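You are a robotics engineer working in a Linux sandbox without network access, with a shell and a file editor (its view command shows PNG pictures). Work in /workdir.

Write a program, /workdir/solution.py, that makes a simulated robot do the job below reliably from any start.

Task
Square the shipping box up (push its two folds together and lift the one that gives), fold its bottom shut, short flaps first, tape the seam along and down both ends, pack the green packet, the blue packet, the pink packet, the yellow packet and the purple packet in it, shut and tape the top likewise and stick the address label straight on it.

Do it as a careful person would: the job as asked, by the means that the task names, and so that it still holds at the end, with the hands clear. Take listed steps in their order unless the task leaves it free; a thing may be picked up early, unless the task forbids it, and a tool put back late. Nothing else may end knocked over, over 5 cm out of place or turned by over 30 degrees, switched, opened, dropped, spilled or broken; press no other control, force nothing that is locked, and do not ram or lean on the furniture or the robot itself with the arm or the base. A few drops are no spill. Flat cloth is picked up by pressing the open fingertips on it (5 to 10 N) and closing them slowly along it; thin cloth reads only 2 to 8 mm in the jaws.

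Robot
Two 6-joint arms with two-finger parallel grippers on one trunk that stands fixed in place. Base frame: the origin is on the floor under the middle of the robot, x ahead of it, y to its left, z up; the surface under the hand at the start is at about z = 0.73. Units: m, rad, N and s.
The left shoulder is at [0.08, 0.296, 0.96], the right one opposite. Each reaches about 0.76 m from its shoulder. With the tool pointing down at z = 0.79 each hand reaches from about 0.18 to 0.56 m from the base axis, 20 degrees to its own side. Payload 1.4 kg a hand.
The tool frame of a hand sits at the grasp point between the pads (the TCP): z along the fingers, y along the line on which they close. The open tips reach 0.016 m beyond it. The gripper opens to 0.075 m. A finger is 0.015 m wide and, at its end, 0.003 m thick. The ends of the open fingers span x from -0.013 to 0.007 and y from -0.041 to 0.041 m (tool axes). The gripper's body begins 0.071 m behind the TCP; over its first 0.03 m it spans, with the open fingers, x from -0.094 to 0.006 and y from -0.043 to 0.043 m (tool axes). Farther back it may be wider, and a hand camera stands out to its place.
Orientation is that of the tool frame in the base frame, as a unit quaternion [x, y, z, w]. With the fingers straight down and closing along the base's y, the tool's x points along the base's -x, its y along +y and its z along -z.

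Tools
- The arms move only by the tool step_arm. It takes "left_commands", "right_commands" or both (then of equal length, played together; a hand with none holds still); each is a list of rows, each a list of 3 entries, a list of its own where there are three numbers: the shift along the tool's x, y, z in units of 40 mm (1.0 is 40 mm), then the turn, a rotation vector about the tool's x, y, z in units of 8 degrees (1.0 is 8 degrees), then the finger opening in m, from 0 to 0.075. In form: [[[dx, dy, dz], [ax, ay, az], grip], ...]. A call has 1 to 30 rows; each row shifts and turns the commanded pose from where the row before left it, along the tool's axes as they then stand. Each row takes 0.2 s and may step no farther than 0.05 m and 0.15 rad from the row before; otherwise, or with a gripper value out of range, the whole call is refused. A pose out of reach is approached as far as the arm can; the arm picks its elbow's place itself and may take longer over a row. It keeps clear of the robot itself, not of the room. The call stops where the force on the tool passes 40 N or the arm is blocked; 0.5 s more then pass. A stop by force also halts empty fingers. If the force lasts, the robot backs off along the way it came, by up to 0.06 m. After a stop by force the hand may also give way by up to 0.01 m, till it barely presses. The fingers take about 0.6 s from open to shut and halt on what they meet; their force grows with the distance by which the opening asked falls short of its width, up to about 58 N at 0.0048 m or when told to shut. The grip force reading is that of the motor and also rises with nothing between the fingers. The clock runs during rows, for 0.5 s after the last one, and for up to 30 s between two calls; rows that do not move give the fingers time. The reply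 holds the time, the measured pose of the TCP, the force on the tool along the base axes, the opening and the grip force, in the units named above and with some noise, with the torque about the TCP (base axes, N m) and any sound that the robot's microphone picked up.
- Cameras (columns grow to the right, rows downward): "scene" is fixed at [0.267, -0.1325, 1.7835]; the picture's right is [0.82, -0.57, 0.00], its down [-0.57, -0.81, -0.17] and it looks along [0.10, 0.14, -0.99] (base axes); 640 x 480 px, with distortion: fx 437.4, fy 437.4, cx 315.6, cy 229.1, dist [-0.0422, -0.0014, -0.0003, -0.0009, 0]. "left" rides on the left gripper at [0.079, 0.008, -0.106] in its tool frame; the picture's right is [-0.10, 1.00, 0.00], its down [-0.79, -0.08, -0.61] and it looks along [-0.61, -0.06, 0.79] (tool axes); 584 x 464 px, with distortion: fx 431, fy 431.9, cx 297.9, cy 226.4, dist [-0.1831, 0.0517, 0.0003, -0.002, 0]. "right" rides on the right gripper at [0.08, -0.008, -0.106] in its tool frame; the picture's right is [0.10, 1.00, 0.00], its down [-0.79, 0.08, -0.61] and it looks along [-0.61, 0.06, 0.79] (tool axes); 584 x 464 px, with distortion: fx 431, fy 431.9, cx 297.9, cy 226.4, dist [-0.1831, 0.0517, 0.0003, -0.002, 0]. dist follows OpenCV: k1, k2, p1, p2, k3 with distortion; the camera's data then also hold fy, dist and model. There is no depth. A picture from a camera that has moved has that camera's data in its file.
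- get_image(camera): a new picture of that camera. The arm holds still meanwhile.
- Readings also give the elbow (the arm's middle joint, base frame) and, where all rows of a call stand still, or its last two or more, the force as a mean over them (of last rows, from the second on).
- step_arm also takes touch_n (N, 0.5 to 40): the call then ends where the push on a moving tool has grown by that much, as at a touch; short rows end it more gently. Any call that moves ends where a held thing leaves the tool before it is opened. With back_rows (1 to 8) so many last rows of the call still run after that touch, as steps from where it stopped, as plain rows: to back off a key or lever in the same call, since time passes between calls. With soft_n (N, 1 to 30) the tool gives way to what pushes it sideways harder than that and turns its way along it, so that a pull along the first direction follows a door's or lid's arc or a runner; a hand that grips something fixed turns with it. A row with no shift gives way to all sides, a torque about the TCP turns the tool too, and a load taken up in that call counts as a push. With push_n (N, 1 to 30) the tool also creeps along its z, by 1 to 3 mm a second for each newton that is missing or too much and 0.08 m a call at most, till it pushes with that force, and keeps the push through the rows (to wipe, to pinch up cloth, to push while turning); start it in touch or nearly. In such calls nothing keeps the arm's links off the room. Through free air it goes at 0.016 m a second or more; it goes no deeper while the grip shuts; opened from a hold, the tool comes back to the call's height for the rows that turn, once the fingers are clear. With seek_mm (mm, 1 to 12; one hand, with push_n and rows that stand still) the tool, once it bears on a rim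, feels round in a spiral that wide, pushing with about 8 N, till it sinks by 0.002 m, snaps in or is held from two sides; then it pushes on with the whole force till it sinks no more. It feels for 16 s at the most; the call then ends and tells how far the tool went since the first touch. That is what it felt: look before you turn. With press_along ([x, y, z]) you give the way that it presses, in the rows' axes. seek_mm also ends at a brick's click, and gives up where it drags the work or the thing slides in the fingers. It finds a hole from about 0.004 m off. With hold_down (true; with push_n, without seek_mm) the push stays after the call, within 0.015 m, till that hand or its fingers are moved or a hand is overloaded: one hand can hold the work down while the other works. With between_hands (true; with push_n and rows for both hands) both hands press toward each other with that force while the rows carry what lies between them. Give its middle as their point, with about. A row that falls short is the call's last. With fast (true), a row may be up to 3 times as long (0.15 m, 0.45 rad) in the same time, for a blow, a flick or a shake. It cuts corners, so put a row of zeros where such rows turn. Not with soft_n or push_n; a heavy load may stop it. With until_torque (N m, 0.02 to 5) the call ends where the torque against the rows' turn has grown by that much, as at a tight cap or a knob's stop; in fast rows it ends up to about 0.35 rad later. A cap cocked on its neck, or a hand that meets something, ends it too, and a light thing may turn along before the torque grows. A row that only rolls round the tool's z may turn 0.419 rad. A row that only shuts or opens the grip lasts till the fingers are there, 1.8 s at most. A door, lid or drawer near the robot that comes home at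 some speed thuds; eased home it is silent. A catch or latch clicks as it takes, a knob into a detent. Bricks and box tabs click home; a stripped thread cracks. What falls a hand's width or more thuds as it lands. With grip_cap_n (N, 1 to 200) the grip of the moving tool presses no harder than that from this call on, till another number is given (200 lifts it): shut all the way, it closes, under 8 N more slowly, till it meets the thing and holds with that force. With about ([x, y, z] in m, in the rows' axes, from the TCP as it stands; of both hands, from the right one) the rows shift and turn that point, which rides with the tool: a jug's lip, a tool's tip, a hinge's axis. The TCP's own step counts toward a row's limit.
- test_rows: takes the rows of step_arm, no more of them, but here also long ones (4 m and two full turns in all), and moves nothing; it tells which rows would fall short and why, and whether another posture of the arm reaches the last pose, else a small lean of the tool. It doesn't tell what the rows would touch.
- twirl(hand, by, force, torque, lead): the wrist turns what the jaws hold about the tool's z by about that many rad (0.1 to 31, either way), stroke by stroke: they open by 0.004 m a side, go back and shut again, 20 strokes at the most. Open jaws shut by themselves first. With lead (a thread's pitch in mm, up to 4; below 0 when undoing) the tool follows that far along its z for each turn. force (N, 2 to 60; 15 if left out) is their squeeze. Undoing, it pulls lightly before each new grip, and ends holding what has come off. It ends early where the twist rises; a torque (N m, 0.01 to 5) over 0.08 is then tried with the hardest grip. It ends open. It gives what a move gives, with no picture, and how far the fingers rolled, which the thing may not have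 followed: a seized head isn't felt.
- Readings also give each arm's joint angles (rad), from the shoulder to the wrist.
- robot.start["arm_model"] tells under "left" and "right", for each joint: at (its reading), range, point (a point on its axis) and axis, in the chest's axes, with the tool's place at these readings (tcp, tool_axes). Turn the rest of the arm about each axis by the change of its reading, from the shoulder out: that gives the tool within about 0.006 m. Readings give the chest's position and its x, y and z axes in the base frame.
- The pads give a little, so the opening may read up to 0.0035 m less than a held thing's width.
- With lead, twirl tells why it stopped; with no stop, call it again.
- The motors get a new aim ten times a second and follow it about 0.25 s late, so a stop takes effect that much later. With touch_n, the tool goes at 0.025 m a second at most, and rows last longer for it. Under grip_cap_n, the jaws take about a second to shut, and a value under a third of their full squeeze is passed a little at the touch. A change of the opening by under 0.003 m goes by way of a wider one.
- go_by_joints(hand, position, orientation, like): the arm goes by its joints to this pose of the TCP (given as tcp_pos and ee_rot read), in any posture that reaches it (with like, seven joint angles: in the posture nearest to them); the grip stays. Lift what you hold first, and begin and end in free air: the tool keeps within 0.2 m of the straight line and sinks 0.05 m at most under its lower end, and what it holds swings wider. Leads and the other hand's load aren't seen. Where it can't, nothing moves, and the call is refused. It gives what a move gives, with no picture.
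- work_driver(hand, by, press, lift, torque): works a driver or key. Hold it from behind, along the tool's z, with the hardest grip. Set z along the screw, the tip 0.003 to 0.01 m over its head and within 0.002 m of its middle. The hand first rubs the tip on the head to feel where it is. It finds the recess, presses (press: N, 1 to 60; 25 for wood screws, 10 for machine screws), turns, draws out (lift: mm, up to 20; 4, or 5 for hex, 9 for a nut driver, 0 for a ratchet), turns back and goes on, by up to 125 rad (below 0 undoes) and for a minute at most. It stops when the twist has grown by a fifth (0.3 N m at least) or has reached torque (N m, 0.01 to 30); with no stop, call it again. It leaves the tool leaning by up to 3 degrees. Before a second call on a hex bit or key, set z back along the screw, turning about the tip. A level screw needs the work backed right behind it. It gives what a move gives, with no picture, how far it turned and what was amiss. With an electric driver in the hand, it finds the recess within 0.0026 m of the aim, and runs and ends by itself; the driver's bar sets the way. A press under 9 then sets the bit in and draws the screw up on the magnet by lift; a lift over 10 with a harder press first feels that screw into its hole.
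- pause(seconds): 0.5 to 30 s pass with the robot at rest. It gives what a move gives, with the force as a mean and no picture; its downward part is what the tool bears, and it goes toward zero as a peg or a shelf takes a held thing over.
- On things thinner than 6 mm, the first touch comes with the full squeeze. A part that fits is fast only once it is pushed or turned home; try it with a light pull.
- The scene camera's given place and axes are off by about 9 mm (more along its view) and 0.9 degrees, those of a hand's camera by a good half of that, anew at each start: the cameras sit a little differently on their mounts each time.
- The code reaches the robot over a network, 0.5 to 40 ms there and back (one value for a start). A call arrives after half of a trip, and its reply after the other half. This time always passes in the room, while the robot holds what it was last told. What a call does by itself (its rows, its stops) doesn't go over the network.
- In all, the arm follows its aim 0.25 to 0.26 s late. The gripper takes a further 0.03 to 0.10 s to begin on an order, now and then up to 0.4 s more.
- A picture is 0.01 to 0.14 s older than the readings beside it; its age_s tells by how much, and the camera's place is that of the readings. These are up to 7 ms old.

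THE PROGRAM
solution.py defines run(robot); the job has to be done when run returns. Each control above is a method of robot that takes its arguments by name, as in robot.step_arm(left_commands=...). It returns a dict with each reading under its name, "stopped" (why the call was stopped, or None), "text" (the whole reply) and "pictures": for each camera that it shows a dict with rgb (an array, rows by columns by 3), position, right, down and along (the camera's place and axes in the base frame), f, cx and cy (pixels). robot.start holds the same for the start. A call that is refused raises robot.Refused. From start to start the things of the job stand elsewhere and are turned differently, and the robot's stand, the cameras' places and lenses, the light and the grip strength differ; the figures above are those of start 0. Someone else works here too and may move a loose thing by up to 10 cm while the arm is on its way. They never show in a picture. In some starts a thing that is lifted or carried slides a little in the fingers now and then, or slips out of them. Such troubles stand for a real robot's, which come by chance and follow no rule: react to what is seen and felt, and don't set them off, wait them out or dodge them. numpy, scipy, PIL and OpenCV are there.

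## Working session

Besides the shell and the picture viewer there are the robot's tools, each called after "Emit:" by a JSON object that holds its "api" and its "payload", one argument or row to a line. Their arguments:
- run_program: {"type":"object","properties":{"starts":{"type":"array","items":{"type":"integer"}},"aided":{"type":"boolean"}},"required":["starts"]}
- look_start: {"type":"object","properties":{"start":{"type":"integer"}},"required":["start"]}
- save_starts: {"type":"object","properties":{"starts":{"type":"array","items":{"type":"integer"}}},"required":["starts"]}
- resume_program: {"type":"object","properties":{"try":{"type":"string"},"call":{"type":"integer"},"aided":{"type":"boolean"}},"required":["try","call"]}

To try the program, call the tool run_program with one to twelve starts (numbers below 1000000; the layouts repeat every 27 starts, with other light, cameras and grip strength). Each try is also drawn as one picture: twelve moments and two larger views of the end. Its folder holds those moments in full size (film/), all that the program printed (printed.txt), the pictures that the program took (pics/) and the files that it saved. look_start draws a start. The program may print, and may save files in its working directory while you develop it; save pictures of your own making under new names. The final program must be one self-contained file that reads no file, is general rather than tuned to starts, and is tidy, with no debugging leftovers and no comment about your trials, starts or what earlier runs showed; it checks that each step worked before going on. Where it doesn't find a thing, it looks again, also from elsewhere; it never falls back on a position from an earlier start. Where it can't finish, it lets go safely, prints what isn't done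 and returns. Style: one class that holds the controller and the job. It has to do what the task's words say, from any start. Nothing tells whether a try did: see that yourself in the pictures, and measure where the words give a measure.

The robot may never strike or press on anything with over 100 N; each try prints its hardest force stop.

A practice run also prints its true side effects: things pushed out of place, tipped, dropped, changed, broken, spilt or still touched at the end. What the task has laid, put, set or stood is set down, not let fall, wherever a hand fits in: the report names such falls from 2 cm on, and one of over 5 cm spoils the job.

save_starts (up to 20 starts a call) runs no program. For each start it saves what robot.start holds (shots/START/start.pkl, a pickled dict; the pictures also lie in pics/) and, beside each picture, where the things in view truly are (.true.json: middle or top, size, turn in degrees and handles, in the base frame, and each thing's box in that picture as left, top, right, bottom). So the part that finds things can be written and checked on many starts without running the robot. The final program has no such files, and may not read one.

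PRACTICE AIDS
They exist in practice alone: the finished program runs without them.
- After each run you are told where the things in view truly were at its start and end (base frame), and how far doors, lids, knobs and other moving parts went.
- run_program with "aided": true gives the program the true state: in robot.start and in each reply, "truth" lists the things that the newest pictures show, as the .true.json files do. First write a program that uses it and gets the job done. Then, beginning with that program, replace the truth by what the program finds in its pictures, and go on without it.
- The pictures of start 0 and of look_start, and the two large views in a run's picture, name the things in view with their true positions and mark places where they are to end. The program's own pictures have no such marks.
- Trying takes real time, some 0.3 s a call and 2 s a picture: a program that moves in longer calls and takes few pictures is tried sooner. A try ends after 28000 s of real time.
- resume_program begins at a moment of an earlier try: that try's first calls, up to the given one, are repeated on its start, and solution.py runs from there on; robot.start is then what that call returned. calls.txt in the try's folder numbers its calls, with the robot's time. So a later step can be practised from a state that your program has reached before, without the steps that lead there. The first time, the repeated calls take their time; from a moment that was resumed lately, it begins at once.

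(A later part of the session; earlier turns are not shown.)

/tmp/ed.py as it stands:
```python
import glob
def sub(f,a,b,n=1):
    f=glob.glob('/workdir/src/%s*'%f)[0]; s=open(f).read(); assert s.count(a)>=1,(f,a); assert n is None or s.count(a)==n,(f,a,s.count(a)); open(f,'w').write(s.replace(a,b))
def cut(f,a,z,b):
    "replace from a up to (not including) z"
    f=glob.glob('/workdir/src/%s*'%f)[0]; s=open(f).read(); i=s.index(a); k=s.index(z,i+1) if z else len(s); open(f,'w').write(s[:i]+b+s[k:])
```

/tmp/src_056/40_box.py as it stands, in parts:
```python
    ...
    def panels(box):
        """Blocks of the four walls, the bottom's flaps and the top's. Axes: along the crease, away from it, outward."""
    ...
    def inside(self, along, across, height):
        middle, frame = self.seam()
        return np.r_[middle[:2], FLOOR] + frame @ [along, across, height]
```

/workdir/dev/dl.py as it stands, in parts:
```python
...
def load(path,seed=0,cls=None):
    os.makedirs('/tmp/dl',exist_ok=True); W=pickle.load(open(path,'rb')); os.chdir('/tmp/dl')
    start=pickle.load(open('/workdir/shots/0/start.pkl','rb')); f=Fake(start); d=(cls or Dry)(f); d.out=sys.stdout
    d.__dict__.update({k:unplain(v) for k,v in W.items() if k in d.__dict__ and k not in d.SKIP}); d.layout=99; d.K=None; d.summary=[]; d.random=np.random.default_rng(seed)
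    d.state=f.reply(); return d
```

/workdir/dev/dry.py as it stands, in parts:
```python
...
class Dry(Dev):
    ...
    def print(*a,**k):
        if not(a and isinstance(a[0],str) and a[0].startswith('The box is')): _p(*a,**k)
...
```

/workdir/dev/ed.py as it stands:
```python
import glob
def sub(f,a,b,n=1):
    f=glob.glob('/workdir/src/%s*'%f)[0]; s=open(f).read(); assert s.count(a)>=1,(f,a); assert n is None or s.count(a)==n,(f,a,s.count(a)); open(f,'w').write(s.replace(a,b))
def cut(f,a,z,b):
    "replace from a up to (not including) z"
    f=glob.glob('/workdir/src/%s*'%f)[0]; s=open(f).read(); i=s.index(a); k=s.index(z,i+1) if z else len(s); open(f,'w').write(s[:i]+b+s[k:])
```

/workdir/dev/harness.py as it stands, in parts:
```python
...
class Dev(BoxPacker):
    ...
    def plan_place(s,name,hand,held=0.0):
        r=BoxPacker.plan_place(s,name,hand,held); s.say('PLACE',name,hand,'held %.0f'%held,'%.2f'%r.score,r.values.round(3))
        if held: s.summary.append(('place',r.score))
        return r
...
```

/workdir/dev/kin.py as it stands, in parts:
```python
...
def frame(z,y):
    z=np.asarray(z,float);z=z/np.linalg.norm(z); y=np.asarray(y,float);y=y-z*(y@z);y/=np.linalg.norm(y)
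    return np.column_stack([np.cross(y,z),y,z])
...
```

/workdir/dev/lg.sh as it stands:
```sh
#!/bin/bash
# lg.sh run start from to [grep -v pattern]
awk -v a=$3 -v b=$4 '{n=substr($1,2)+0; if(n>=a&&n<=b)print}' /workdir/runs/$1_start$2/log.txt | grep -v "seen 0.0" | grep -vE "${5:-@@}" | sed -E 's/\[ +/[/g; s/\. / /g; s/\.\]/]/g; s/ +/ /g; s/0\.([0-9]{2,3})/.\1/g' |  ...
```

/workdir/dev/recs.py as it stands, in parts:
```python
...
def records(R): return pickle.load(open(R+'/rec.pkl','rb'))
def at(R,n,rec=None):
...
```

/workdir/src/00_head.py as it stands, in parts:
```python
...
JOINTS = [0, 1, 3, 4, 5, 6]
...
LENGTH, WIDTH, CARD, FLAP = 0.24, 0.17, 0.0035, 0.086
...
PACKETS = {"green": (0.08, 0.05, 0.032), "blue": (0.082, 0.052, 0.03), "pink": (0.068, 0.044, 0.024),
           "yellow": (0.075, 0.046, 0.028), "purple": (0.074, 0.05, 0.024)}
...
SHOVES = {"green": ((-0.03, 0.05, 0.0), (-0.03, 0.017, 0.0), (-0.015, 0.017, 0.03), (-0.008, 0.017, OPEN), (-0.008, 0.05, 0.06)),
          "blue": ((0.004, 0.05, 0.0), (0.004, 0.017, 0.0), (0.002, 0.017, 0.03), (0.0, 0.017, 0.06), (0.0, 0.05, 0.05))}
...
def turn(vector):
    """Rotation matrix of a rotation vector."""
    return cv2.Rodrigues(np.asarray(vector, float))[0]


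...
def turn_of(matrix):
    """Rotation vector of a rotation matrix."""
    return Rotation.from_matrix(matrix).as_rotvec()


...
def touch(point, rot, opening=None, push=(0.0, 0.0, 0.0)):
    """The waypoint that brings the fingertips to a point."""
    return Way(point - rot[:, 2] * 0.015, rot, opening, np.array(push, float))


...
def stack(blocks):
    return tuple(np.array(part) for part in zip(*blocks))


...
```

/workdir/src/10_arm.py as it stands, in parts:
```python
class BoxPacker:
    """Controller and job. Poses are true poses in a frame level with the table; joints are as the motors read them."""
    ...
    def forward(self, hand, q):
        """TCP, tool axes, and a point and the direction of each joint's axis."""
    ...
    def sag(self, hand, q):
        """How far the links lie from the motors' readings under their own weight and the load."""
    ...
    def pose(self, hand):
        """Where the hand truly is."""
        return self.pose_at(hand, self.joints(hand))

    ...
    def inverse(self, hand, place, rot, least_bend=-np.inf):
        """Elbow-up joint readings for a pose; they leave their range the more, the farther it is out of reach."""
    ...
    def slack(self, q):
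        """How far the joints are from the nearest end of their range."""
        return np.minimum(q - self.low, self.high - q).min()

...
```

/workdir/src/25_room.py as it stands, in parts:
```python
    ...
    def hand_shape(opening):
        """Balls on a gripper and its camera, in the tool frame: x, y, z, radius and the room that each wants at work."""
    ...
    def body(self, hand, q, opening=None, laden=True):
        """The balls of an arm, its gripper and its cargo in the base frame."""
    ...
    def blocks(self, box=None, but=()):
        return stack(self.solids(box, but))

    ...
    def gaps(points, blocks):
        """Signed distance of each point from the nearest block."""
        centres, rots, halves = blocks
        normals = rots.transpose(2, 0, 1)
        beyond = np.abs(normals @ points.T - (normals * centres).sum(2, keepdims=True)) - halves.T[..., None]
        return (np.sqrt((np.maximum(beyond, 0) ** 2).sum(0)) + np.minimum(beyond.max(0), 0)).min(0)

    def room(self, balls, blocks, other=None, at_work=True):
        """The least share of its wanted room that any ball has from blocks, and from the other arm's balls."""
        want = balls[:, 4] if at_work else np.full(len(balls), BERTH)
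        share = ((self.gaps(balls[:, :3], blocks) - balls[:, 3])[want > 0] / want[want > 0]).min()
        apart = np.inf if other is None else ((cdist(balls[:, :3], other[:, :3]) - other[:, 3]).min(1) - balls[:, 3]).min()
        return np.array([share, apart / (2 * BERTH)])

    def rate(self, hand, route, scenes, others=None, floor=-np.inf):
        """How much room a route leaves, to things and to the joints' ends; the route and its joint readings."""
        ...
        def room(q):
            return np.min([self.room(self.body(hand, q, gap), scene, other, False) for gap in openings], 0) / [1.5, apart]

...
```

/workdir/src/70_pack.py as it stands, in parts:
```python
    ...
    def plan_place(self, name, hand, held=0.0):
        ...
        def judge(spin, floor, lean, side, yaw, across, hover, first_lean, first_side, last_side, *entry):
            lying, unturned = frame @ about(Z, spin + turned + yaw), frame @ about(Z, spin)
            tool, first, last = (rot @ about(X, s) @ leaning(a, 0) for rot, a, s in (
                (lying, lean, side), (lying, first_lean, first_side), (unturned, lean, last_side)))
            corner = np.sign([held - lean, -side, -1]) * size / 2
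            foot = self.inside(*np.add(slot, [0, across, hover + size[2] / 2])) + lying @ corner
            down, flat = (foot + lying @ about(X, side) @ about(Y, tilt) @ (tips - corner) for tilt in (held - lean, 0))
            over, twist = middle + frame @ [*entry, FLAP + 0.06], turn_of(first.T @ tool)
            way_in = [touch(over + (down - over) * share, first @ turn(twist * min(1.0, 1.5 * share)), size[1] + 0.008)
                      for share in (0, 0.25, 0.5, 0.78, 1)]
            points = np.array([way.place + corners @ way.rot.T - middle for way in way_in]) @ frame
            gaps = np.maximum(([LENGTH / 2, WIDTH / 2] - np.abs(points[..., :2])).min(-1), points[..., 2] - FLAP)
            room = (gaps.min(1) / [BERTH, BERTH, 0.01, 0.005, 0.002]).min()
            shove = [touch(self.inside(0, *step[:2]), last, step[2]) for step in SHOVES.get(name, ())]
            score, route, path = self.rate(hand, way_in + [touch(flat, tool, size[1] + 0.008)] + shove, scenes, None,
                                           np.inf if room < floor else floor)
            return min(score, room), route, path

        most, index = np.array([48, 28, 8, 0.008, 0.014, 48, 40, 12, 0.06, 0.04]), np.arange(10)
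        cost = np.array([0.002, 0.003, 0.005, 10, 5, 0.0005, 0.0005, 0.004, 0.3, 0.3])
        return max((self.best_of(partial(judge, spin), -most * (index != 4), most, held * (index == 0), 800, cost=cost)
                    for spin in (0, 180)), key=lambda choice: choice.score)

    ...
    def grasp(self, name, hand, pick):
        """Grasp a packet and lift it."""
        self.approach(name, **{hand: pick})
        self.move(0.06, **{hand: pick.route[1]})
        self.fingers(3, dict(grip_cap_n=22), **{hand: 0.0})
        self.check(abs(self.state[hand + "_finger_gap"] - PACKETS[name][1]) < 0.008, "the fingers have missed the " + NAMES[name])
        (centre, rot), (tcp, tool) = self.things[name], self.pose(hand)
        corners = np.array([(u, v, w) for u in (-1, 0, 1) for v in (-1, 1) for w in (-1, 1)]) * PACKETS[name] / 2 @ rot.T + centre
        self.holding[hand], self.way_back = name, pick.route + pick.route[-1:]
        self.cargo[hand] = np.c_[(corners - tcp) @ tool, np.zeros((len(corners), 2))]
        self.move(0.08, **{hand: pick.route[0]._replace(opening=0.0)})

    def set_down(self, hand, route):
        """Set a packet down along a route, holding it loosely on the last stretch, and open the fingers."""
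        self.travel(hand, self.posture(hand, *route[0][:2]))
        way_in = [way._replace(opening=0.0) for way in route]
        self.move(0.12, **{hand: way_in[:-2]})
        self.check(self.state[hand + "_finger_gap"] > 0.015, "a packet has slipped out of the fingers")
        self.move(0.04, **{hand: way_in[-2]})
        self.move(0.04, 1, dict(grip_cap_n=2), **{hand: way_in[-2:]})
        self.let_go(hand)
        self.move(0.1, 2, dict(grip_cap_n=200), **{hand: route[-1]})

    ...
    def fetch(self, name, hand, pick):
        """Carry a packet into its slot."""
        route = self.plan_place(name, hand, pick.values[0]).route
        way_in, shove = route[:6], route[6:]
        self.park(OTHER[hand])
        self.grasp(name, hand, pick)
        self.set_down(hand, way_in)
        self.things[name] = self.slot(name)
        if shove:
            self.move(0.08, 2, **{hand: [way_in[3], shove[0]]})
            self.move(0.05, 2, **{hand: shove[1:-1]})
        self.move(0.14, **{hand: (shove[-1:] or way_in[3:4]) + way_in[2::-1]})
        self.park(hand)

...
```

```bash
cd /workdir && cat dev/dl.py && cat > /tmp/pp.py <<'E'
exec(open('/workdir/dev/dl.py').read())
for L,step,name,hand,helds in ((20,6,'green','left',(0,51,-35)),(17,6,'blue','left',(0,49)),(22,9,'purple','right',(0,33))):
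    for held in helds:
        for seed in (0,1):
            d=load('/tmp/dry/ck_%d_%02d.pkl'%(L,step),seed)
            if name=='green': d.packed={}
            t=time.process_time(); c=BoxPacker.plan_place(d,name,hand,held)
            sc=d.blocks(); rooms=[d.room(d.body(hand,q,w.opening),sc)[0] for q,w in zip(c.path,c.route)]
            print(name,held,'%.2f'%c.score,c.values.round(3),'slack %.2f'%(d.slack(c.path)/.12),np.round(rooms,2),'%.1fs'%(time.process_time()-t))
E
python3 /tmp/pp.py 2>&1 | sed -E 's/\[ +/[/g; s/ +/ /g'
```

```text
# exec me: d=load(layout, step) gives a dry Dev at a checkpoint
import sys; _a=sys.argv; sys.argv=['x']; __name__='dl'
exec(open('/workdir/dev/dry.py').read()); sys.argv=_a
def load(path,seed=0,cls=None):
    os.makedirs('/tmp/dl',exist_ok=True); W=pickle.load(open(path,'rb')); os.chdir('/tmp/dl')
    start=pickle.load(open('/workdir/shots/0/start.pkl','rb')); f=Fake(start); d=(cls or Dry)(f); d.out=sys.stdout
    d.__dict__.update({k:unplain(v) for k,v in W.items() if k in d.__dict__ and k not in d.SKIP}); d.layout=99; d.K=None; d.summary=[]; d.random=np.random.default_rng(seed)
    d.state=f.reply(); return d
green 0 0.55 [2.975 0.252 3.965 0.001 0.005 19.385 38.89 10.663 -0.051 -0.01 ] slack 6.15 [3.2 3.22 2.24 1.15 0.72 0.73 0.88 0.7 0.81 0.7 0.89] 3.1s
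green 0 0.56 [2.93 1.509 3.626 0. 0.004 23.258 31.591 10.628 -0.003 0.024] slack 6.53 [2.88 3.24 1.36 0.92 0.74 0.76 0.89 0.69 0.82 0.7 0.89] 3.3s
green 51 0.16 [-0.899 3.922 -0.159 0.001 0.003 25.883 35.224 11.614 0.034 0.035] slack 6.12 [2.31 3.12 1. 0.4 0.41 0.58 1.44 0.62 0.83 0.66 1.1 ] 3.6s
green 51 0.07 [4.972 -3.58 -0.273 0.005 0.011 -12.032 -9.529 -11.068 -0.059 -0.038] slack 0.67 [2.98 2.98 2.93 1.53 0.36 0.64 0.48 0.35 0.35 0.35 0.47] 3.7s
green -35 0.21 [-2.647 2.454 -0.25 -0. 0.005 -12.077 35.815 12. 0.006 -0.032] slack 5.32 [3.12 2.99 2.73 1.58 0.4 0.73 1.24 0.51 0.43 0.39 1.06] 3.5s
green -35 0.20 [3.938 1.355 -0.281 -0. 0.01 43.955 -17.498 10.89 -0.039 0.011] slack 1.20 [2.79 2.81 2.78 1.38 0.42 0.45 0.75 0.64 0.65 0.65 0.75] 3.3s
blue 0 0.84 [0.972 24.596 0.91 0. 0.004 47.274 0.23 5.322 -0.032 -0.029] slack 4.27 [3. 3.08 2.61 1.11 1.14 1.11 1.2 1.1 1.11 1.08 1.2 ] 3.2s
blue 0 0.83 [1.781 24.45 1.58 0. 0.005 9.47 15.715 7.288 -0.017 -0.033] slack 3.95 [3.01 3.01 2.23 1.35 1.09 1.04 1.09 1.01 1.01 1.01 1.09] 3.0s
blue 49 0.23 [5.263 22.823 -0.919 -0.001 -0. 30.714 -1.275 1.524 0.001 0.004] slack 2.48 [3.06 3.13 2.86 0.98 0.43 0.68 0.56 0.43 0.43 0.42 0.56] 2.3s
blue 49 0.24 [4.329 -22.846 0.022 0.001 0.001 -3.857 -32.592 -5.628 0.023 -0.002] slack 0.75 [2.94 3.15 1.16 0.54 0.45 0.83 0.58 0.46 0.46 0.46 0.58] 2.1s
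purple 0 0.60 [-0.709 5.748 -2.786 -0.002 0.014 -29.919 -18.205 1.45 -0.049 0.035] slack 0.97 [3. 2.72 2.39 1.2 0.78 0.77] 1.6s
purple 0 0.58 [-0.953 2.775 -3.213 -0.002 0.014 7.974 -29.938 2.573 0.016 -0.006] slack 0.78 [2.58 2.34 2.33 1.81 0.73 0.73] 1.5s
purple 33 0.45 [0.015 3.433 -1.927 -0.003 0.014 -5.744 -22.189 4.412 -0.052 0.031] slack 0.80 [3.12 2.7 2.36 0.94 0.7 0.71] 1.5s
purple 33 0.45 [-0.037 3.221 -2.008 -0.003 0.014 2.096 -33.751 -4.066 0.018 0.038] slack 0.81 [2.92 2.54 2.36 0.81 0.7 0.69] 1.7s
```

```bash
cd /workdir && cat > /tmp/e10.py <<'E'
exec(open('/workdir/dev/ed.py').read())
sub('70','''            over, twist = middle + frame @ [*entry, FLAP + 0.06], turn_of(first.T @ tool)
            way_in = [touch(over + (down - over) * share,''','''            shift = frame[:, 0] * ((flat - down) @ frame[:, 0]) * 0.6  # keeps the hand in the middle between the short flaps
            over, twist = middle + frame @ [*entry, FLAP + 0.06], turn_of(first.T @ tool)
            way_in = [touch(over + (down + shift - over) * share,''')
sub('70','''            shove = [touch(self.inside(0, *step[:2]), last, step[2]) for step in SHOVES.get(name, ())]
            score, route, path = self.rate(hand, way_in + [touch(flat, tool, size[1] + 0.008)] + shove, scenes, None,
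                                           np.inf if room < floor else floor)
''','''            swivel = [touch(point, tool, size[1] + 0.008) for point in (flat + shift, flat)]
            shove = [touch(self.inside(0, *step[:2]), last, step[2]) for step in SHOVES.get(name, ())]
            score, route, path = self.rate(hand, way_in + swivel + shove, scenes, None, np.inf if room < floor else floor)
''')
sub('70','most, held * (index == 0), 800','most, 0 * most, 800')
sub('70','pick.route + pick.route[-1:]','pick.route + pick.route[-1:] * 2')
sub('70','way_in[:-2]})','way_in[:-3]})')
sub('70','way_in[-2]})','way_in[-3]})')
sub('70','way_in[-2:]})','way_in[-3:]})')
sub('70','on the last stretch','on the last two stretches')
sub('70','route[:6], route[6:]','route[:7], route[7:]')
E
python3 /tmp/e10.py; python3 /tmp/pp.py 2>&1 | sed -E 's/\[ +/[/g; s/ +/ /g'; cat dev/mk.py; ls runs/057_start20/ck*
```

```text
green 0 0.56 [1.859 0.668 -2.97 0. 0.004 0.626 28.322 10.967 -0.042 -0.037] slack 5.36 [3.06 2.9 2.47 1.15 0.94 0.92 0.92 1.05 0.68 1. 0.69 1.05] 2.5s
green 0 0.60 [2.899 1.917 0.619 -0.002 0.001 7.444 -0.984 10.792 -0.009 0.011] slack 1.11 [2.78 2.8 2.7 1.11 0.79 0.84 0.8 0.89 0.71 0.82 0.68 0.9 ] 2.4s
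green 51 0.49 [0.718 0.22 0.087 0. 0.007 3.632 11.257 11.283 0.05 -0.011] slack 3.04 [3.16 3.02 2.76 1.8 0.6 0.61 0.83 1.23 0.67 1.2 0.68 1.12] 2.4s
green 51 0.44 [1.012 2.256 0.377 0.002 0.005 -12.816 30.006 12. -0.003 0.035] slack 3.90 [3.19 3.1 1.33 0.83 0.6 0.58 0.94 1.17 0.81 1.15 0.6 1.04] 2.4s
green -35 0.46 [-0.902 0.161 3.423 0.001 0.013 -25.228 16.625 11.748 0.033 -0.018] slack 0.78 [2.5 2.57 2.59 1.89 0.64 0.92 0.88 1.44 0.65 0.83 0.65 1.09] 2.6s
green -35 0.51 [-0.345 3.939 1.67 -0. 0.002 -8.412 28.663 12. -0.038 -0.015] slack 3.97 [2.9 2.84 2.21 1.16 0.64 0.66 0.88 1.37 0.72 0.96 0.62 1.06] 2.3s
blue 0 0.81 [-0.104 -22.187 -1.252 0.006 -0. -24.472 -0.089 -7.438 -0.011 0.008] slack 1.06 [3.13 3.18 2.06 1.14 1.12 1.12 1.12 1.2 1.19 1.18 1.05 1.2 ] 3.2s
blue 0 0.83 [1.781 24.45 1.58 0. 0.005 9.47 15.715 7.288 -0.017 -0.033] slack 3.95 [3.01 3.01 2.22 1.34 1.09 1.04 1.04 1.09 1.01 1.01 1.01 1.09] 3.3s
blue 49 0.51 [0.055 -22.468 -0.252 0.002 -0. -46.602 12.963 -5.808 -0.018 0.016] slack 1.09 [2.96 3.12 1.64 1.16 0.7 0.66 0.95 1.18 0.97 0.86 0.76 1.18] 3.3s
blue 49 0.48 [0.196 -25.52 -0.733 -0.001 0.006 -7.737 -25.385 -8.844 -0.006 -0.018] slack 1.00 [3.21 3.23 2. 0.95 0.66 0.67 1.13 1.16 1.1 1.15 0.9 1.16] 2.5s
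purple 0 0.60 [-0.709 5.748 -2.786 -0.002 0.014 -29.919 -18.205 1.45 -0.049 0.035] slack 0.97 [3. 2.72 2.39 1.2 0.78 0.77 0.77] 2.4s
purple 0 0.58 [-0.953 2.775 -3.213 -0.002 0.014 7.974 -29.938 2.573 0.016 -0.006] slack 0.78 [2.58 2.34 2.33 1.81 0.73 0.73 0.73] 2.0s
purple 33 0.52 [0.015 3.433 -1.927 -0.003 0.014 -5.744 -22.189 4.412 -0.052 0.031] slack 0.79 [3.12 2.7 2.36 0.94 0.7 0.71 0.71] 1.7s
purple 33 0.53 [-0.696 1.091 -1.49 -0.004 0.014 -5.209 -18.53 -0.425 0.018 0.033] slack 0.69 [2.62 2.44 2.38 0.75 0.77 0.7 0.7 ] 1.7s
#!/usr/bin/env python3
"""mk.py [exp.py] [runs/X/ck_NN.pkl | runs/X@call] [stop=N] | final"""
import sys,glob,pickle,base64,zlib
src=''.join(open(f).read() for f in sorted(glob.glob('/workdir/src/*.py')))
saved=''; extra=''
for a in sys.argv[1:]:
    if a.endswith('.py'): extra+=open(a).read()
    elif a.startswith('stop='): extra+='\nSTOP=%s\n'%a[5:]
    elif a!='final':
        if '@' in a:
            R,n=a.split('@'); n=int(n); d=pickle.load(open(R+'/ck_end.pkl','rb')); rec=[r for r in pickle.load(open(R+'/rec.pkl','rb')) if r['n']<=n]
            d.update(rec[-1]['snap']); d['state']=[x for x in rec if 'left_tcp_pos' in x['reply']][-1]['reply']
        else: d=pickle.load(open(a,'rb'))
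        saved=base64.b64encode(zlib.compress(pickle.dumps(d))).decode(); print('resume at call',d['calls'])
if 'final' not in sys.argv: src=src.split('\n\ndef run(robot)')[0]+open('/workdir/dev/harness.py').read()+extra+'\nSAVED=%r\n'%saved
compile(src,'s','exec'); open('/workdir/solution.py','w').write(src)
runs/057_start20/ck_00.pkl
runs/057_start20/ck_01.pkl
runs/057_start20/ck_02.pkl
runs/057_start20/ck_03.pkl
runs/057_start20/ck_04.pkl
runs/057_start20/ck_05.pkl
runs/057_start20/ck_06.pkl
runs/057_start20/ck_07.pkl
runs/057_start20/ck_08.pkl
runs/057_start20/ck_end.pkl
```

```bash
cd /workdir && python3 dev/mk.py runs/057_start20/ck_05.pkl stop=10; head -3 runs/057_start20/calls.txt
```

```text
resume at call 248
1 2.2 s step_arm
2 2.2 s get_image
3 5.8 s step_arm
```

Emit:
{"api": "resume_program", "payload": {
  "try": "057_start20",
  "call": 248,
  "aided": true
}}

```text
start 20: the program ran to its end; ended at 1214 s after 267 calls; force stops 2, the hardest at 40 N; side effects: pack pumice was dropped, not set down; green packet was let fall 3 cm into its place; yellow packet was let fall 7 cm into its place; picture: runs/059_start20/film.png
truly, at the start (base frame, m): shipping box middle [0.465, 0.235, 0.732], turned -90.0 degrees; green packet middle [0.691, 0.31, 0.746], turned -61.0 degrees; shipping box inside top [0.42, 0.235, 0.818], turned -90.0 degrees; blue packet middle [0.679, 0.186, 0.745], turned -25.0 degrees; pink packet middle [0.657, 0.088, 0.742], turned -86.0 degrees; yellow packet middle [0.694, -0.023, 0.744], turned -129.0 degrees; purple packet middle [0.368, -0.111, 0.742], turned -108.0 degrees; address label middle [0.53, -0.15, 0.805], turned -90.0 degrees; shipping box left bottom flap middle [0.375, 0.27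, 0.739], turned to 0.0 degrees (shut 90.0, open 0.0); shipping box front bottom flap middle [0.371, 0.235, 0.732], turned to 0.0 degrees (shut 90.0, open 0.0); shipping box left wall middle [0.465, 0.27, 0.739], turned to 2.0 degrees (shut 90.0, open 0.0); shipping box back bottom flap middle [0.371, 0.065, 0.742], turned to 0.0 degrees (shut 90.0, open 0.0); shipping box right bottom flap middle [0.375, 0.03, 0.735], turned to -0.0 degrees (shut 90.0, open 0.0); shipping box back wall middle [0.465, 0.065, 0.742], turned to 178.0 degrees (shut 90.0, open 0.0); shipping box left top flap middle [0.555, 0.27, 0.739], turned to 0.0 degrees (shut 90.0, open 0.0); shipping box right wall middle [0.465, 0.03, 0.735], turned to 2.0 degrees (shut 90.0, open 0.0)
truly, at the end (base frame, m): shipping box middle [0.198, 0.123, 0.768], turned 90.0 degrees; green packet middle [0.411, 0.085, 0.746], turned -90.0 degrees; blue packet middle [0.325, 0.127, 0.759], turned -81.0 degrees; pink packet middle [0.279, 0.12, 0.755], turned 92.0 degrees; yellow packet middle [0.239, 0.116, 0.763], turned -178.0 degrees; purple packet middle [0.326, 0.118, 0.786], turned -4.0 degrees; address label middle [0.53, -0.15, 0.805], turned -90.0 degrees; shipping box right top flap middle [0.267, 0.241, 0.872], turned to -0.1 degrees (shut 90.0, open 0.0); tub's lid middle [0.09, 0.698, 1.048], turned 90.0 degrees; shipping box right wall middle [0.284, 0.241, 0.784], turned to 92.0 degrees (shut 90.0, open 0.0); small tub middle [0.09, 0.698, 1.0], turned 90.0 degrees; shipping box back top flap middle [0.341, 0.117, 0.889], turned to 14.4 degrees (shut 90.0, open 0.0); shipping box front top flap middle [0.182, 0.123, 0.86], turned to 0.9 degrees (shut 90.0, open 0.0); shipping box right bottom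 flap middle [0.291, 0.198, 0.737], turned to 89.7 degrees (shut 90.0, open 0.0); shipping box back wall middle [0.369, 0.117, 0.8], turned to 88.0 degrees (shut 90.0, open 0.0); shipping box left top flap middle [0.267, -0.002, 0.872], turned to 0.5 degrees (shut 90.0, open 0.0)
truly, parts that move: shipping box left bottom flap turns from 90 (shut) to 0 (open) degrees: 0 at the start, 0 to 147.4 on the way, 89.7 at the end; shipping box front bottom flap turns from 90 (shut) to 0 (open) degrees: 0 at the start, -1.1 to 90.3 on the way, 89.5 at the end; shipping box left wall turns from 90 (shut) to 0 (open) degrees: 2 at the start, 2 to 135 on the way, 92 at the end; shipping box back bottom flap turns from 90 (shut) to 0 (open) degrees: 0 at the start, -1.5 to 90.3 on the way, 88.4 at the end; shipping box right bottom flap turns from 90 (shut) to 0 (open) degrees: -0 at the start, -0 to 146.7 on the way, 89.7 at the end; shipping box back wall turns from 90 (shut) to 0 (open) degrees: 178 at the start, 45 to 178 on the way, 88 at the end; shipping box left top flap turns from 90 (shut) to 0 (open) degrees: 0 at the start, -0.1 to 0.7 on the way, 0.5 at the end; shipping box right wall turns from 90 (shut) to 0 (open) degrees: 2 at the start, 2 to 135 on the way, 92 at the end
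packing the blue packet: the box isn't in sight
packing the blue packet: stopped in row 4 (left hand): the force on the tool passed its limit at 40 N (the readings are from after the stop); the commanded pose is now the measured one
packing the blue packet: the box isn't in sight
packing the yellow packet: not where it was: yellow
```

```bash
cd /workdir && ls runs | tail -3 && W=240 dev/lg.sh 059 20 248 282 | head -90
```

```text
057_start24
058_start0
059_start20
#248 STEP 5 packing the green packet t=597 cpu=0
#249 see box 1 0.0 SURE merit 2.01 seen .88 off [-0 -0 0] err [2 1 -0] rot[-0 0 -0] skew 90/92
#249 T box [.385 .107 .783] d[-2 -1 0] rot[0 -0 0] skew 92 1 -0 -0 1
#249 SPOT bring_box .89 [.375 .091 79.951] room 1.17 {'right': 1.0, 'left': .89} 0.9s
#249 APPROACH steer box left 1.00 [-.04 -6.92]
#250 travel 605.4 |l [.387 .203 .959] e[-2 1 0] 0.5d F[0 -0 -0] g39.9/0 
#251 see box 1 0.0 SURE merit 2.05 seen .91 off [-0 -0 0] err [2 1 -0] rot[-0 -0 0] skew 90/92
#252 steer 608.1 |l [.389 .203 .912] e[-0 1 -1] 0.6d F[0 -0 -1] g39.9/0 
#252 T box [.385 .107 .782] d[11 16 0] rot[0 0 -56] skew 92 1 -0 -0 1
#253 steer 609.8 |l [.387 .203 .91 ] e[-1 1 -4] 0.7d F[0 0 1] g2.4/52 
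#253 T box [.385 .108 .782] d[10 17 0] rot[-0 -0 -56] skew 92 1 -0 -0 1
#254 steer 613.0 |l [.279 .147 .913] e[-17 4 -0] 4.7d F[3 -0 -1] g2.8/52 
#254 T box [.345 .088 .784] d[-29 -3 2] rot[0 1 -4] skew 92 1 -0 3 1
#255 steer 614.3 |l [.288 .142 .913] e[-8 -1 -1] 1.8d F[1 1 0] g39.8/0 
#255 T box [.345 .089 .782] d[-30 -2 0] rot[0 -0 -4] skew 92 1 -0 1 1
#256 steer 615.4 |l [.296 .142 .961] e[-1 -2 2] 0.8d F[1 0 -0] g39.8/0 
#256 T box [.346 .089 .782] d[-29 -2 0] rot[-0 -0 -5] skew 92 1 -0 1 1
#257 see box 1 0.0 no merit 1.01 seen .74 off [-9 -9 0] err [20 -7 -0] rot[0 0 1] skew 90/92
#257 see box 1 0.0 no merit .53 seen .78 off [4 -8 0] err [46 10 -0] rot[0 0 -45] skew 90/92
#257 see box 1 0.0 no merit .82 seen .79 off [-4 -11 0] err [32 -1 -0] rot[0 0 -19] skew 90/92
#257 see box 1 .01 SURE merit 1.99 seen .72 off [-31 -4 0] err [-2 -2 -0] rot[0 0 3] skew 90/92
#257 see box 1 .01 no merit .66 seen .77 off [-30 -10 0] err [12 9 -0] rot[0 0 -49] skew 90/92
#257 see box 1 .01 SURE merit 1.71 seen .78 off [-37 -13 0] err [-2 -2 -0] rot[0 0 2] skew 90/92
#258 travel 620.1 |l [.289 .389 1.082] e[-3 -0 -7] 1.5d F[-1 -1 2] g39.8/0 
#259 travel 623.9 |r [.24 -.412 1.062] e[-1 -2 1] 0.2d F[0 -0 -1] g0.0/36 
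#260 see box 1 0.0 SURE merit 2.17 seen .97 off [3 1 0] err [0 -2 -0] rot[-0 0 0] skew 90/92
#260 see box 1 0.0 no merit .53 seen .96 off [14 0 0] err [56 19 -0] rot[-0 0 -56] skew 90/92
#260 see box 1 0.0 SURE merit 1.63 seen 1.00 off [-30 -11 0] err [5 -1 -0] rot[-0 0 -3] skew 90/92
#260 T box [.346 .089 .782] d[-0 2 0] rot[0 -0 -0] skew 92 1 -0 1 1
#260 PLACE green left held 0 .48 [2.462 5.312 -1.926 -.004 .007 -7.474 35.916 11.18 -.019 .003]
#260 PLACE green right held 0 .53 [4.146 -.796 .207 -.001 .005 33.669 -35.032 -2.361 .03 -.039]
#260 PLACE green left held 52 .45 [.915 2.45 -.202 .002 .003 12.321 .461 12 -.018 .034]
#260 APPROACH grasp green left .70 [52 12.47 7.82]
#261 travel 640.8 |l [.698 .265 .776] e[-10 -0 -26] 3.8d F[2 0 2] g71.8/0 stopped in row 15 (left hand): the arm was blocked; the commanded pose is now the measured one stopped in row 15 (left hand): the arm was blocked; the commanded pose 
#262 travel 641.5 |l [.707 .266 .79 ] e[8 0 14] 2.6d F[-1 -0 -1] g71.8/0 
#263 travel 642.2 |r [.239 -.411 1.059] e[0 0 0] 0.1d F[-0 -0 -0] g0.0/36 
#264 travel 643.0 |l [.706 .266 .801] e[-2 0 -2] 0.1d F[-0 -0 -0] g71.8/0 
#267 see green 2 0.0 no merit 1.60 seen .41 off [-1 0 0] err [-2 1 0] 0
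#267 see green 2 .01 no merit 1.60 seen .41 off [-1 0 0] err [-2 1 0] 0
#267 see box 1 0.0 SURE merit 2.15 seen .98 off [0 -0 0] err [1 -2 -0] rot[-0 0 0] skew 90/92
#268 grasp 647.1 |l [.711 .265 .765] e[3 -0 8] 1.2d F[0 -0 -1] g71.8/0 
#268 T box [.346 .089 .782] d[-1 2 0] rot[0 -0 -0] skew 92 1 -0 1 1
#269 grasp 649.2 |l [.713 .266 .764] e[4 0 7] 1.8d F[-1 -0 -1] g54.9/19 
#269 T box [.346 .089 .782] d[-1 2 0] rot[0 -0 -0] skew 92 1 -0 1 1
#270 grasp 650.9 |l [.706 .266 .798] e[-3 0 -4] 0.8d F[-1 0 1] g50.7/20 
#270 T box [.346 .089 .782] d[-1 2 0] rot[0 -0 -0] skew 92 1 -0 1 1 green in hand [12 -10 18] yaw -52 tilt 1
#271 travel 655.4 |l [.34 .076 .995] e[30 -5 -1] 7.2d F[-7 1 3] g49.8/19 
#272 set_down 658.0 |l [.363 .057 .863] e[38 -18 25] 10.6d F[-4 1 -5] g49.8/19 
#272 T box [.267 .098 .778] d[-79 11 -4] rot[-2 -11 10] skew 92 1 -0 1 25 green in hand [5 4 26] yaw -89 tilt 48
#273 set_down 659.7 |l [.379 .046 .831] e[49 -28 38] 13.3d F[-3 2 -8] g49.8/20 
#273 T box [.264 .097 .78 ] d[-82 10 -2] rot[-1 -5 9] skew 92 1 -0 1 35 green in hand [3 5 26] yaw -87 tilt 47
#274 set_down 662.0 |l [.39 .048 .814] e[56 -36 40] 14.9d F[-3 3 -5] g50.0/6 
#274 T box [.262 .098 .78 ] d[-84 10 -2] rot[-1 -4 9] skew 92 1 -0 1 33 green in hand [3 4 27] yaw -86 tilt 44
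#275 set_down 663.4 |l [.392 .049 .815] e[58 -35 41] 15.0d F[-3 2 -6] g56.4/0 
#275 T box [.261 .098 .78 ] d[-85 10 -2] rot[-1 -4 9] skew 92 1 -0 1 34
#276 fetch 666.1 |l [.388 .065 .817] e[16 -16 15] 5.9d F[-0 2 -2] g0.0/41 
#276 T box [.266 .101 .779] d[-80 14 -4] rot[-1 -8 10] skew 92 1 -0 1 30
#277 fetch 668.4 |l [.421 .06 .816] e[70 -27 47] 18.5d F[-10 1 -0] g73.2/0 
#277 T box [.264 0.1 .779] d[-82 13 -3] rot[-1 -8 9] skew 92 1 -0 1 21
#278 fetch 671.0 |l [.311 .083 .995] e[1 2 -0] 0.6d F[-1 -0 1] g58.3/0 
#278 T box [.286 .094 .783] d[-60 7 1] rot[-3 -19 10] skew 92 1 -0 1 16
#279 travel 675.2 |l [.291 .39 1.089] e[-0 1 0] 0.4d F[0 -0 0] g58.3/0 
#280 see green 1 0.0 no merit -.54 seen .92 off [0 0 0] err [-121 45 7] -11
#280 see green 1 .01 no merit -.52 seen .44 off [-27 24 0] err [-148 69 7] -11
#280 see green 1 0.5 SURE merit 1.71 seen .69 off [122 -46 0] err [0 -1 0] -1
#280 see green 1 0.5 no merit 1.17 seen .89 off [114 -45 0] err [-7 0 9] -0
#280 see green 1 0.5 no merit .90 seen .71 off [122 -38 0] err [1 7 24] 2
#280 STEP 6 packing the blue packet t=675 cpu=24
#281 see box 1 0.0 no merit .54 seen .98 off [-1 5 0] err [59 -2 -1] rot[1 19 1] skew 90/92
#281 see box 1 .01 no merit 1.33 seen .89 off [-60 7 0] err [0 0 -1] rot[1 19 2] skew 90/92
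#281 see box 1 .15 no merit 1.52 seen .83 off [-60 7 0] err [-0 0 -1] rot[1 19 2] skew 90/92
#282 travel 679.0 |r [.241 -.41 1.061] e[-0 -0 1] 0.2d F[0 -0 0] g0.0/36 
```

View /workdir/runs/059_start20/film.png

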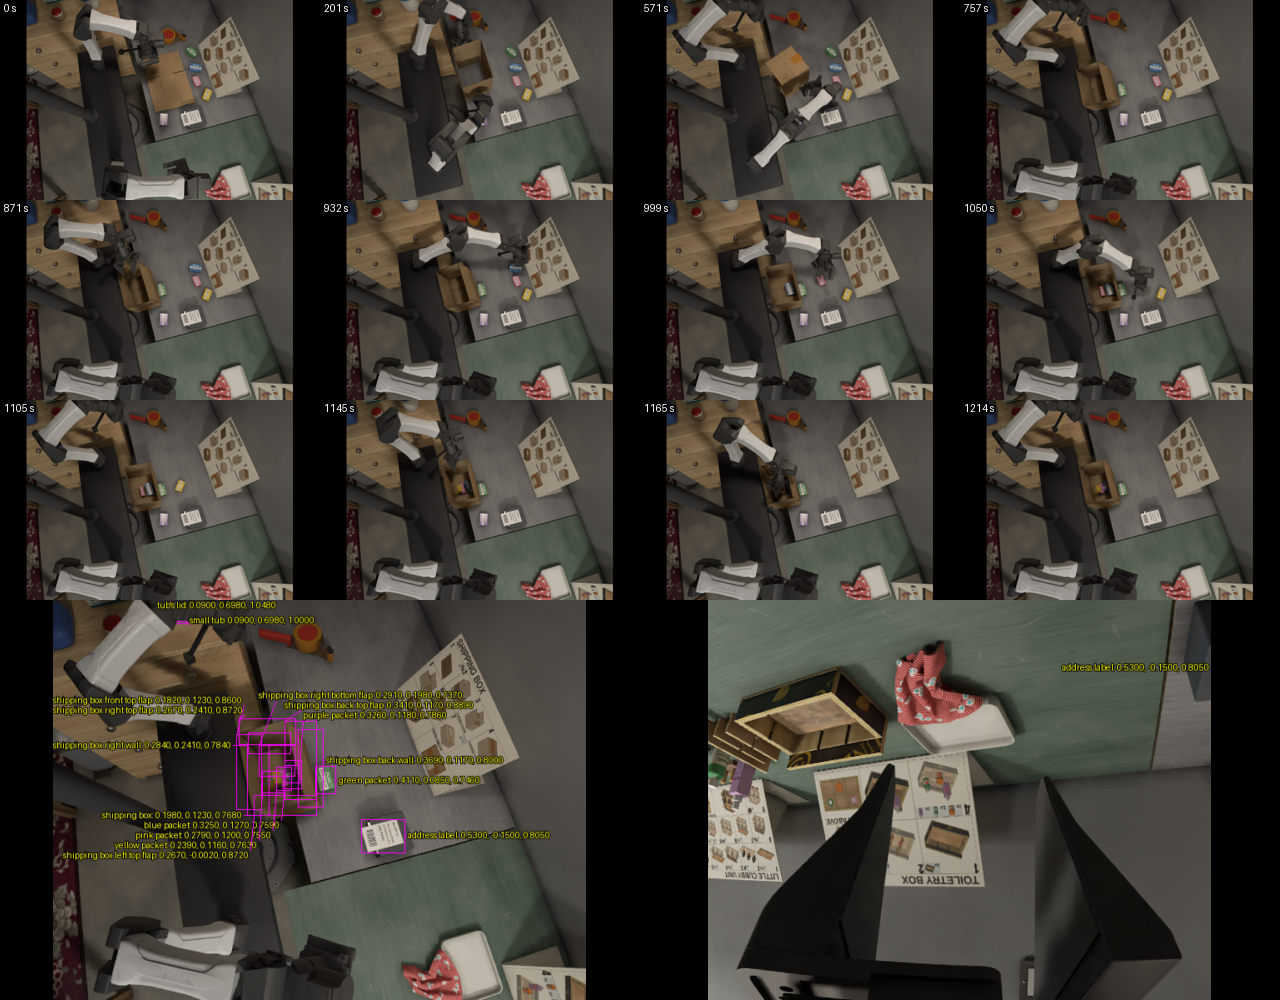

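```bash
cd /workdir && cat > /tmp/tr.py <<'E'
exec(open('/workdir/dev/recs.py').read())
for R,n in (('059_start20',271),('057_start20',266),('059_start20',261)):
    R='/workdir/runs/'+R; rec=records(R); d=at(R,n-1,rec) if n!=261 else at(R,260,rec)
    r=[x for x in rec if x['n']==n][0]; hand='left'
    place,rot=d.forward(hand,d.aim[hand])[:2]
    if n!=261:
        (centre,ro),(tcp,tool)=d.things['green'],at(R,n-2,rec).pose(hand)
        corners=np.array([(u,v,w) for u in(-1,0,1) for v in(-1,1) for w in(-1,1)])*PACKETS['green']/2@ro.T+centre
        d.cargo[hand]=np.c_[(corners-tcp)@tool,np.zeros((12,2))]
    print(R[-11:],n,'box',d.box.centre.round(3),'holding',d.holding)
    off=d.offset[hand].copy()
    for sh,tw,g in r['kw']['left_commands']:
        place=place+rot@np.array(sh)*0.04; rot=rot@turn(np.radians(np.array(tw)*8))
        d.offset[hand]=0*off; q=d.inverse(hand,place,rot); q=q+d.sag(hand,q); d.offset[hand]=off
        B=d.body(hand,q,0.05); gp=d.gaps(B[:,:3],stack(d.panels(d.box)))-B[:,3]; k=gp.argmin(); m=len(d.hand_shape(0.05))
        print('  ',place.round(3),q.round(2),'gap %.0f'%(gp[k]*1e3),'ball',k-m,B[k,:3].round(3))
    print(r['reply']['left_tcp_pos'],np.round(r['reply']['left_joint angles'],2)[JOINTS],r['reply']['left_ft_force'])
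E
python3 /tmp/tr.py 2>&1 | sed -E 's/\[ +/[/g; s/ +/ /g'
```

```text
059_start20 271 box [0.346 0.088 0.782] holding {'left': 'green', 'right': None}
 [0.679 0.275 0.818] [-0.08 1.26 0.62 0.7 0.97 -0.7 ] gap 88 ball 24 [0.321 0.301 1.017]
 [0.664 0.246 0.84 ] [-0.02 1.17 0.69 0.75 0.99 -0.73] gap 98 ball 24 [0.313 0.287 1.039]
 [0.645 0.219 0.862] [0.03 1.08 0.76 0.8 1.02 -0.75] gap 111 ball 24 [0.302 0.274 1.061]
 [0.622 0.194 0.883] [0.09 0.99 0.83 0.85 1.05 -0.78] gap 99 ball -84 [0.553 0.183 0.955]
 [0.597 0.171 0.903] [0.14 0.9 0.91 0.9 1.07 -0.8 ] gap 90 ball -85 [0.537 0.149 0.957]
 [0.569 0.151 0.922] [0.19 0.81 0.98 0.95 1.1 -0.83] gap 75 ball -17 [0.505 0.232 0.949]
 [0.538 0.134 0.94 ] [0.25 0.72 1.05 1. 1.13 -0.85] gap 66 ball 0 [0.516 0.137 0.932]
 [0.505 0.121 0.957] [0.3 0.62 1.13 1.05 1.16 -0.88] gap 48 ball 0 [0.485 0.127 0.95 ]
 [0.47 0.111 0.972] [0.36 0.53 1.2 1.11 1.18 -0.91] gap 26 ball 8 [0.444 0.046 0.939]
 [0.433 0.105 0.986] [0.42 0.43 1.28 1.16 1.21 -0.93] gap 37 ball 8 [0.404 0.045 0.951]
 [0.396 0.102 0.999] [0.47 0.34 1.36 1.21 1.24 -0.96] gap 39 ball 10 [0.413 0.038 0.957]
 [0.396 0.102 0.999] [0.47 0.34 1.36 1.21 1.24 -0.96] gap 39 ball 10 [0.413 0.038 0.957]
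 [0.362 0.104 0.996] [0.54 0.29 1.42 1.28 1.3 -0.99] gap 55 ball 10 [0.376 0.044 0.95 ]
 [0.331 0.11 0.996] [0.61 0.24 1.48 1.34 1.35 -1.03] gap 53 ball 8 [0.296 0.072 0.954]
 [0.303 0.118 0.996] [0.67 0.19 1.54 1.4 1.41 -1.06] gap 35 ball 8 [0.266 0.089 0.953]
[0.3393, 0.1124, 0.9903] [0.65 0.2 1.54 1.26 1.46 -1.08] [2.6, 2.9, -5.0]
057_start20 266 box [0.343 0.085 0.782] holding {'left': 'green', 'right': None}
 [0.687 0.276 0.818] [-0.06 1.24 0.67 0.62 1.03 -0.63] gap 92 ball 24 [0.318 0.297 1.023]
 [0.679 0.247 0.841] [0. 1.14 0.76 0.62 1.11 -0.62] gap 103 ball 24 [0.308 0.281 1.047]
 [0.667 0.219 0.864] [0.07 1.04 0.85 0.62 1.19 -0.62] gap 116 ball 13 [0.228 0.275 1.053]
 [0.652 0.193 0.887] [0.14 0.95 0.94 0.61 1.27 -0.62] gap 109 ball -24 [0.536 0.248 0.947]
 [0.633 0.17 0.909] [0.2 0.84 1.03 0.61 1.35 -0.61] gap 86 ball -16 [0.522 0.228 0.942]
 [0.611 0.148 0.931] [0.27 0.74 1.13 0.61 1.43 -0.61] gap 67 ball -17 [0.511 0.199 0.951]
 [0.585 0.13 0.951] [0.34 0.64 1.22 0.6 1.52 -0.61] gap 61 ball -17 [0.485 0.182 0.973]
 [0.585 0.13 0.951] [0.34 0.64 1.22 0.6 1.52 -0.61] gap 61 ball -17 [0.485 0.182 0.973]
 [0.552 0.125 0.959] [0.41 0.55 1.33 0.63 1.62 -0.67] gap 71 ball -17 [0.456 0.182 0.99 ]
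 [0.522 0.123 0.967] [0.47 0.46 1.44 0.65 1.72 -0.73] gap 67 ball 0 [0.494 0.124 0.965]
 [0.493 0.123 0.976] [0.53 0.37 1.54 0.66 1.81 -0.77] gap 53 ball 4 [0.479 0.098 0.953]
 [0.464 0.127 0.984] [0.6 0.28 1.65 0.67 1.91 -0.82] gap 35 ball 8 [0.464 0.079 0.936]
 [0.437 0.134 0.992] [0.66 0.19 1.75 0.68 2. -0.87] gap 24 ball 8 [0.437 0.094 0.942]
 [0.411 0.142 0.999] [0.72 0.11 1.85 0.7 2.09 -0.92] gap 38 ball 8 [0.413 0.11 0.949]
 [0.411 0.142 0.999] [0.72 0.11 1.85 0.7 2.09 -0.92] gap 38 ball 8 [0.413 0.11 0.949]
 [0.395 0.15 0.989] [0.75 0.08 1.93 0.7 2.14 -0.96] gap 40 ball 10 [0.441 0.114 0.959]
 [0.38 0.16 0.979] [0.78 0.06 2.01 0.7 2.19 -1. ] gap 32 ball 10 [0.425 0.126 0.948]
[0.384, 0.159, 0.9748] [0.77 0.06 2. 0.69 2.16 -1. ] [2.1, 0.1, 0.0]
059_start20 261 box [0.343 0.087 0.782] holding {'left': None, 'right': None}
 [0.312 0.404 1.087] [-0.42 -0.35 1.78 1.06 1.51 -0.06] gap 229 ball -154 [0.349 0.366 1.088]
 [0.351 0.407 1.088] [-0.4 -0.21 1.68 1.02 1.47 -0.11] gap 231 ball -17 [0.239 0.346 1.107]
 [0.39 0.409 1.085] [-0.38 -0.08 1.59 0.99 1.42 -0.15] gap 231 ball -17 [0.275 0.357 1.104]
 [0.428 0.409 1.078] [-0.35 0.05 1.49 0.96 1.38 -0.2 ] gap 231 ball -17 [0.311 0.367 1.096]
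 [0.466 0.408 1.066] [-0.33 0.18 1.4 0.93 1.33 -0.25] gap 227 ball 0 [0.1 0.309 1.093]
 [0.501 0.404 1.051] [-0.31 0.31 1.3 0.9 1.29 -0.29] gap 215 ball 0 [0.116 0.312 1.089]
 [0.535 0.399 1.032] [-0.29 0.43 1.21 0.86 1.25 -0.34] gap 202 ball 0 [0.131 0.314 1.083]
 [0.567 0.392 1.009] [-0.27 0.56 1.12 0.83 1.21 -0.38] gap 189 ball 0 [0.145 0.316 1.076]
 [0.595 0.384 0.984] [-0.25 0.68 1.03 0.8 1.16 -0.42] gap 175 ball 0 [0.158 0.316 1.067]
 [0.621 0.374 0.956] [-0.23 0.8 0.95 0.78 1.12 -0.47] gap 161 ball 0 [0.17 0.316 1.056]
 [0.643 0.362 0.926] [-0.21 0.91 0.86 0.75 1.08 -0.51] gap 147 ball 0 [0.181 0.316 1.045]
 [0.662 0.349 0.895] [-0.19 1.03 0.77 0.72 1.04 -0.55] gap 133 ball 0 [0.19 0.314 1.032]
 [0.677 0.335 0.861] [-0.17 1.15 0.69 0.69 1. -0.59] gap 119 ball 1 [0.237 0.317 1.037]
 [0.688 0.32 0.827] [-0.15 1.26 0.6 0.66 0.96 -0.63] gap 102 ball 1 [0.245 0.314 1.018]
 [0.695 0.304 0.792] [-0.13 1.38 0.52 0.63 0.92 -0.68] gap 81 ball 12 [0.328 0.316 0.988]
[0.6825, 0.3068, 0.763] [-0.14 1.43 0.48 0.7 0.93 -0.66] [13.3, 1.8, -2.8]
```

```bash
cd /workdir && python3 - <<'E'
import pickle
for i in range(27):
    W=pickle.load(open(f'dev/worlds/{i}.pkl','rb')); print(i,'%.3f'%W['edge'],end=' | ')
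E
echo; grep -E "SETBACK|STEP|APPROACH" runs/059_start20/log.txt | cut -c1-150 | tail -32; W=260 dev/lg.sh 059 20 380 470 | grep -E "set_down|in hand" | head -50
```

```text
0 0.233 | 1 0.190 | 2 0.272 | 3 0.233 | 4 0.249 | 5 0.180 | 6 0.229 | 7 0.180 | 8 0.215 | 9 0.236 | 10 0.316 | 11 0.230 | 12 0.264 | 13 0.223 | 14 0.254 | 15 0.223 | 16 0.223 | 17 0.275 | 18 0.241 | 19 0.279 | 20 0.281 | 21 0.188 | 22 0.296 | 23 0.204 | 24 0.275 | 25 0.236 | 26 0.219 | 
#248 STEP 5 packing the green packet t=597 cpu=0
#249 APPROACH steer box left 1.00 [-0.04 -6.92]
#260 APPROACH grasp green left 0.70 [52.   12.47  7.82]
#280 STEP 6 packing the blue packet t=675 cpu=24
#312 SETBACK the box isn't in sight take_stock < take_stock < pack
#328 APPROACH grasp blue left 0.87 [40.75  0.07 -0.41]
#333 SETBACK stopped in row 4 (left hand): the force on the tool passed its limit at 40 N (the readings are from after the stop); the commanded pose i
#370 SETBACK the box isn't in sight take_stock < take_stock < pack
#390 APPROACH grasp blue left 0.87 [41.77  0.03  0.08]
#407 STEP 7 packing the pink packet t=963 cpu=107
#408 APPROACH drag pink left 0.97 [ -0.     0.   102.21 -37.17  29.09  21.48]
#417 APPROACH grasp pink left 0.97 [-7.26  1.5   0.39]
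#432 STEP 8 packing the yellow packet t=1026 cpu=125
#433 APPROACH drag yellow left 0.83 [ -0.     0.   -68.21 -28.41  61.42  23.92]
#442 APPROACH drag yellow left 0.93 [  0.    -0.   -83.62 -22.51  41.93  19.97]
#446 SETBACK not where it was: yellow confirm < approach < approach < drag < choose_pick < pack
#451 APPROACH drag yellow left 0.93 [  0.    -0.    99.02 -39.82  38.73  22.89]
#464 APPROACH grasp yellow right 0.92 [26.94  0.12 -0.07]
#479 STEP 9 packing the purple packet t=1135 cpu=158
#500 APPROACH grasp purple right 0.96 [13.16  0.11  0.19]
#397 T box [.285 .087 .783] d[5 2 1] rot[-1 -16 -3] skew 92 1 -0 1 16 blue in hand [3 -4 10] yaw -28 tilt 0
#399 set_down 947.0 |l [.305 .084 .835] e[-3 2 -3] 0.4d F[0 0 0] g50.5/19 
#399 T box [.289 .084 .783] d[9 -0 1] rot[-0 -10 -6] skew 92 1 -0 1 14 blue in hand [-2 0 16] yaw -71 tilt 44 bl[-4 -22 84] 17/44
#400 set_down 948.7 |l [.313 .077 .793] e[-2 3 -1] 0.6d F[1 -0 -2] g50.5/19 
#400 T box [.295 .084 .784] d[15 -1 2] rot[-0 -3 -6] skew 92 1 -0 1 14 blue in hand [-3 -0 16] yaw -71 tilt 45 bl[-11 -23 42] 17/45
#401 set_down 950.9 |l [.321 .087 .778] e[-1 6 1] 1.4d F[1 -1 -2] g51.2/5 
#401 T box [.299 .081 .784] d[20 -3 2] rot[0 1 -6] skew 92 1 -0 1 14 blue in hand [-5 2 14] yaw -85 tilt 26 bl[-1 -29 29] 3/26
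#402 set_down 952.0 |l [.321 .085 .778] e[-1 4 2] 1.0d F[1 -1 -2] g59.8/0 
#424 T box [.299 .081 .784] d[-4 1 2] rot[0 1 1] skew 92 1 -0 1 14 pink in hand [-8 14 13] yaw -89 tilt 1
#426 set_down 1015.2 |l [.297 .092 .828] e[-1 2 1] 0.3d F[0 -0 -1] g42.9/20 
#426 T box [.298 .082 .784] d[-5 1 2] rot[0 1 1] skew 92 1 -0 1 16 pink in hand [-2 -0 13] yaw 87 tilt 10 bl[9 -38 15] 9/4 pi[8 1 79] 2/10
#427 set_down 1017.2 |l [.301 .083 .79 ] e[-3 1 10] 0.3d F[1 0 -7] g43.5/21 
#427 T box [.298 .082 .784] d[-5 1 2] rot[0 1 1] skew 92 1 -0 1 16 pink in hand [-0 0 12] yaw 88 tilt 4 bl[9 -38 15] 9/3 pi[1 -4 41] 3/4
#428 set_down 1018.5 |l [.302 .082 .786] e[-2 1 11] 0.2d F[2 0 -8] g43.7/4 
#428 T box [.298 .082 .784] d[-5 1 2] rot[0 1 1] skew 92 1 -0 1 16 pink in hand [0 -1 9] yaw 88 tilt 6 bl[9 -38 14] 9/4 pi[0 -4 40] 3/6
#429 set_down 1019.9 |l [.302 .082 .781] e[-1 1 6] 0.3d F[1 0 -5] g51.8/0 
```

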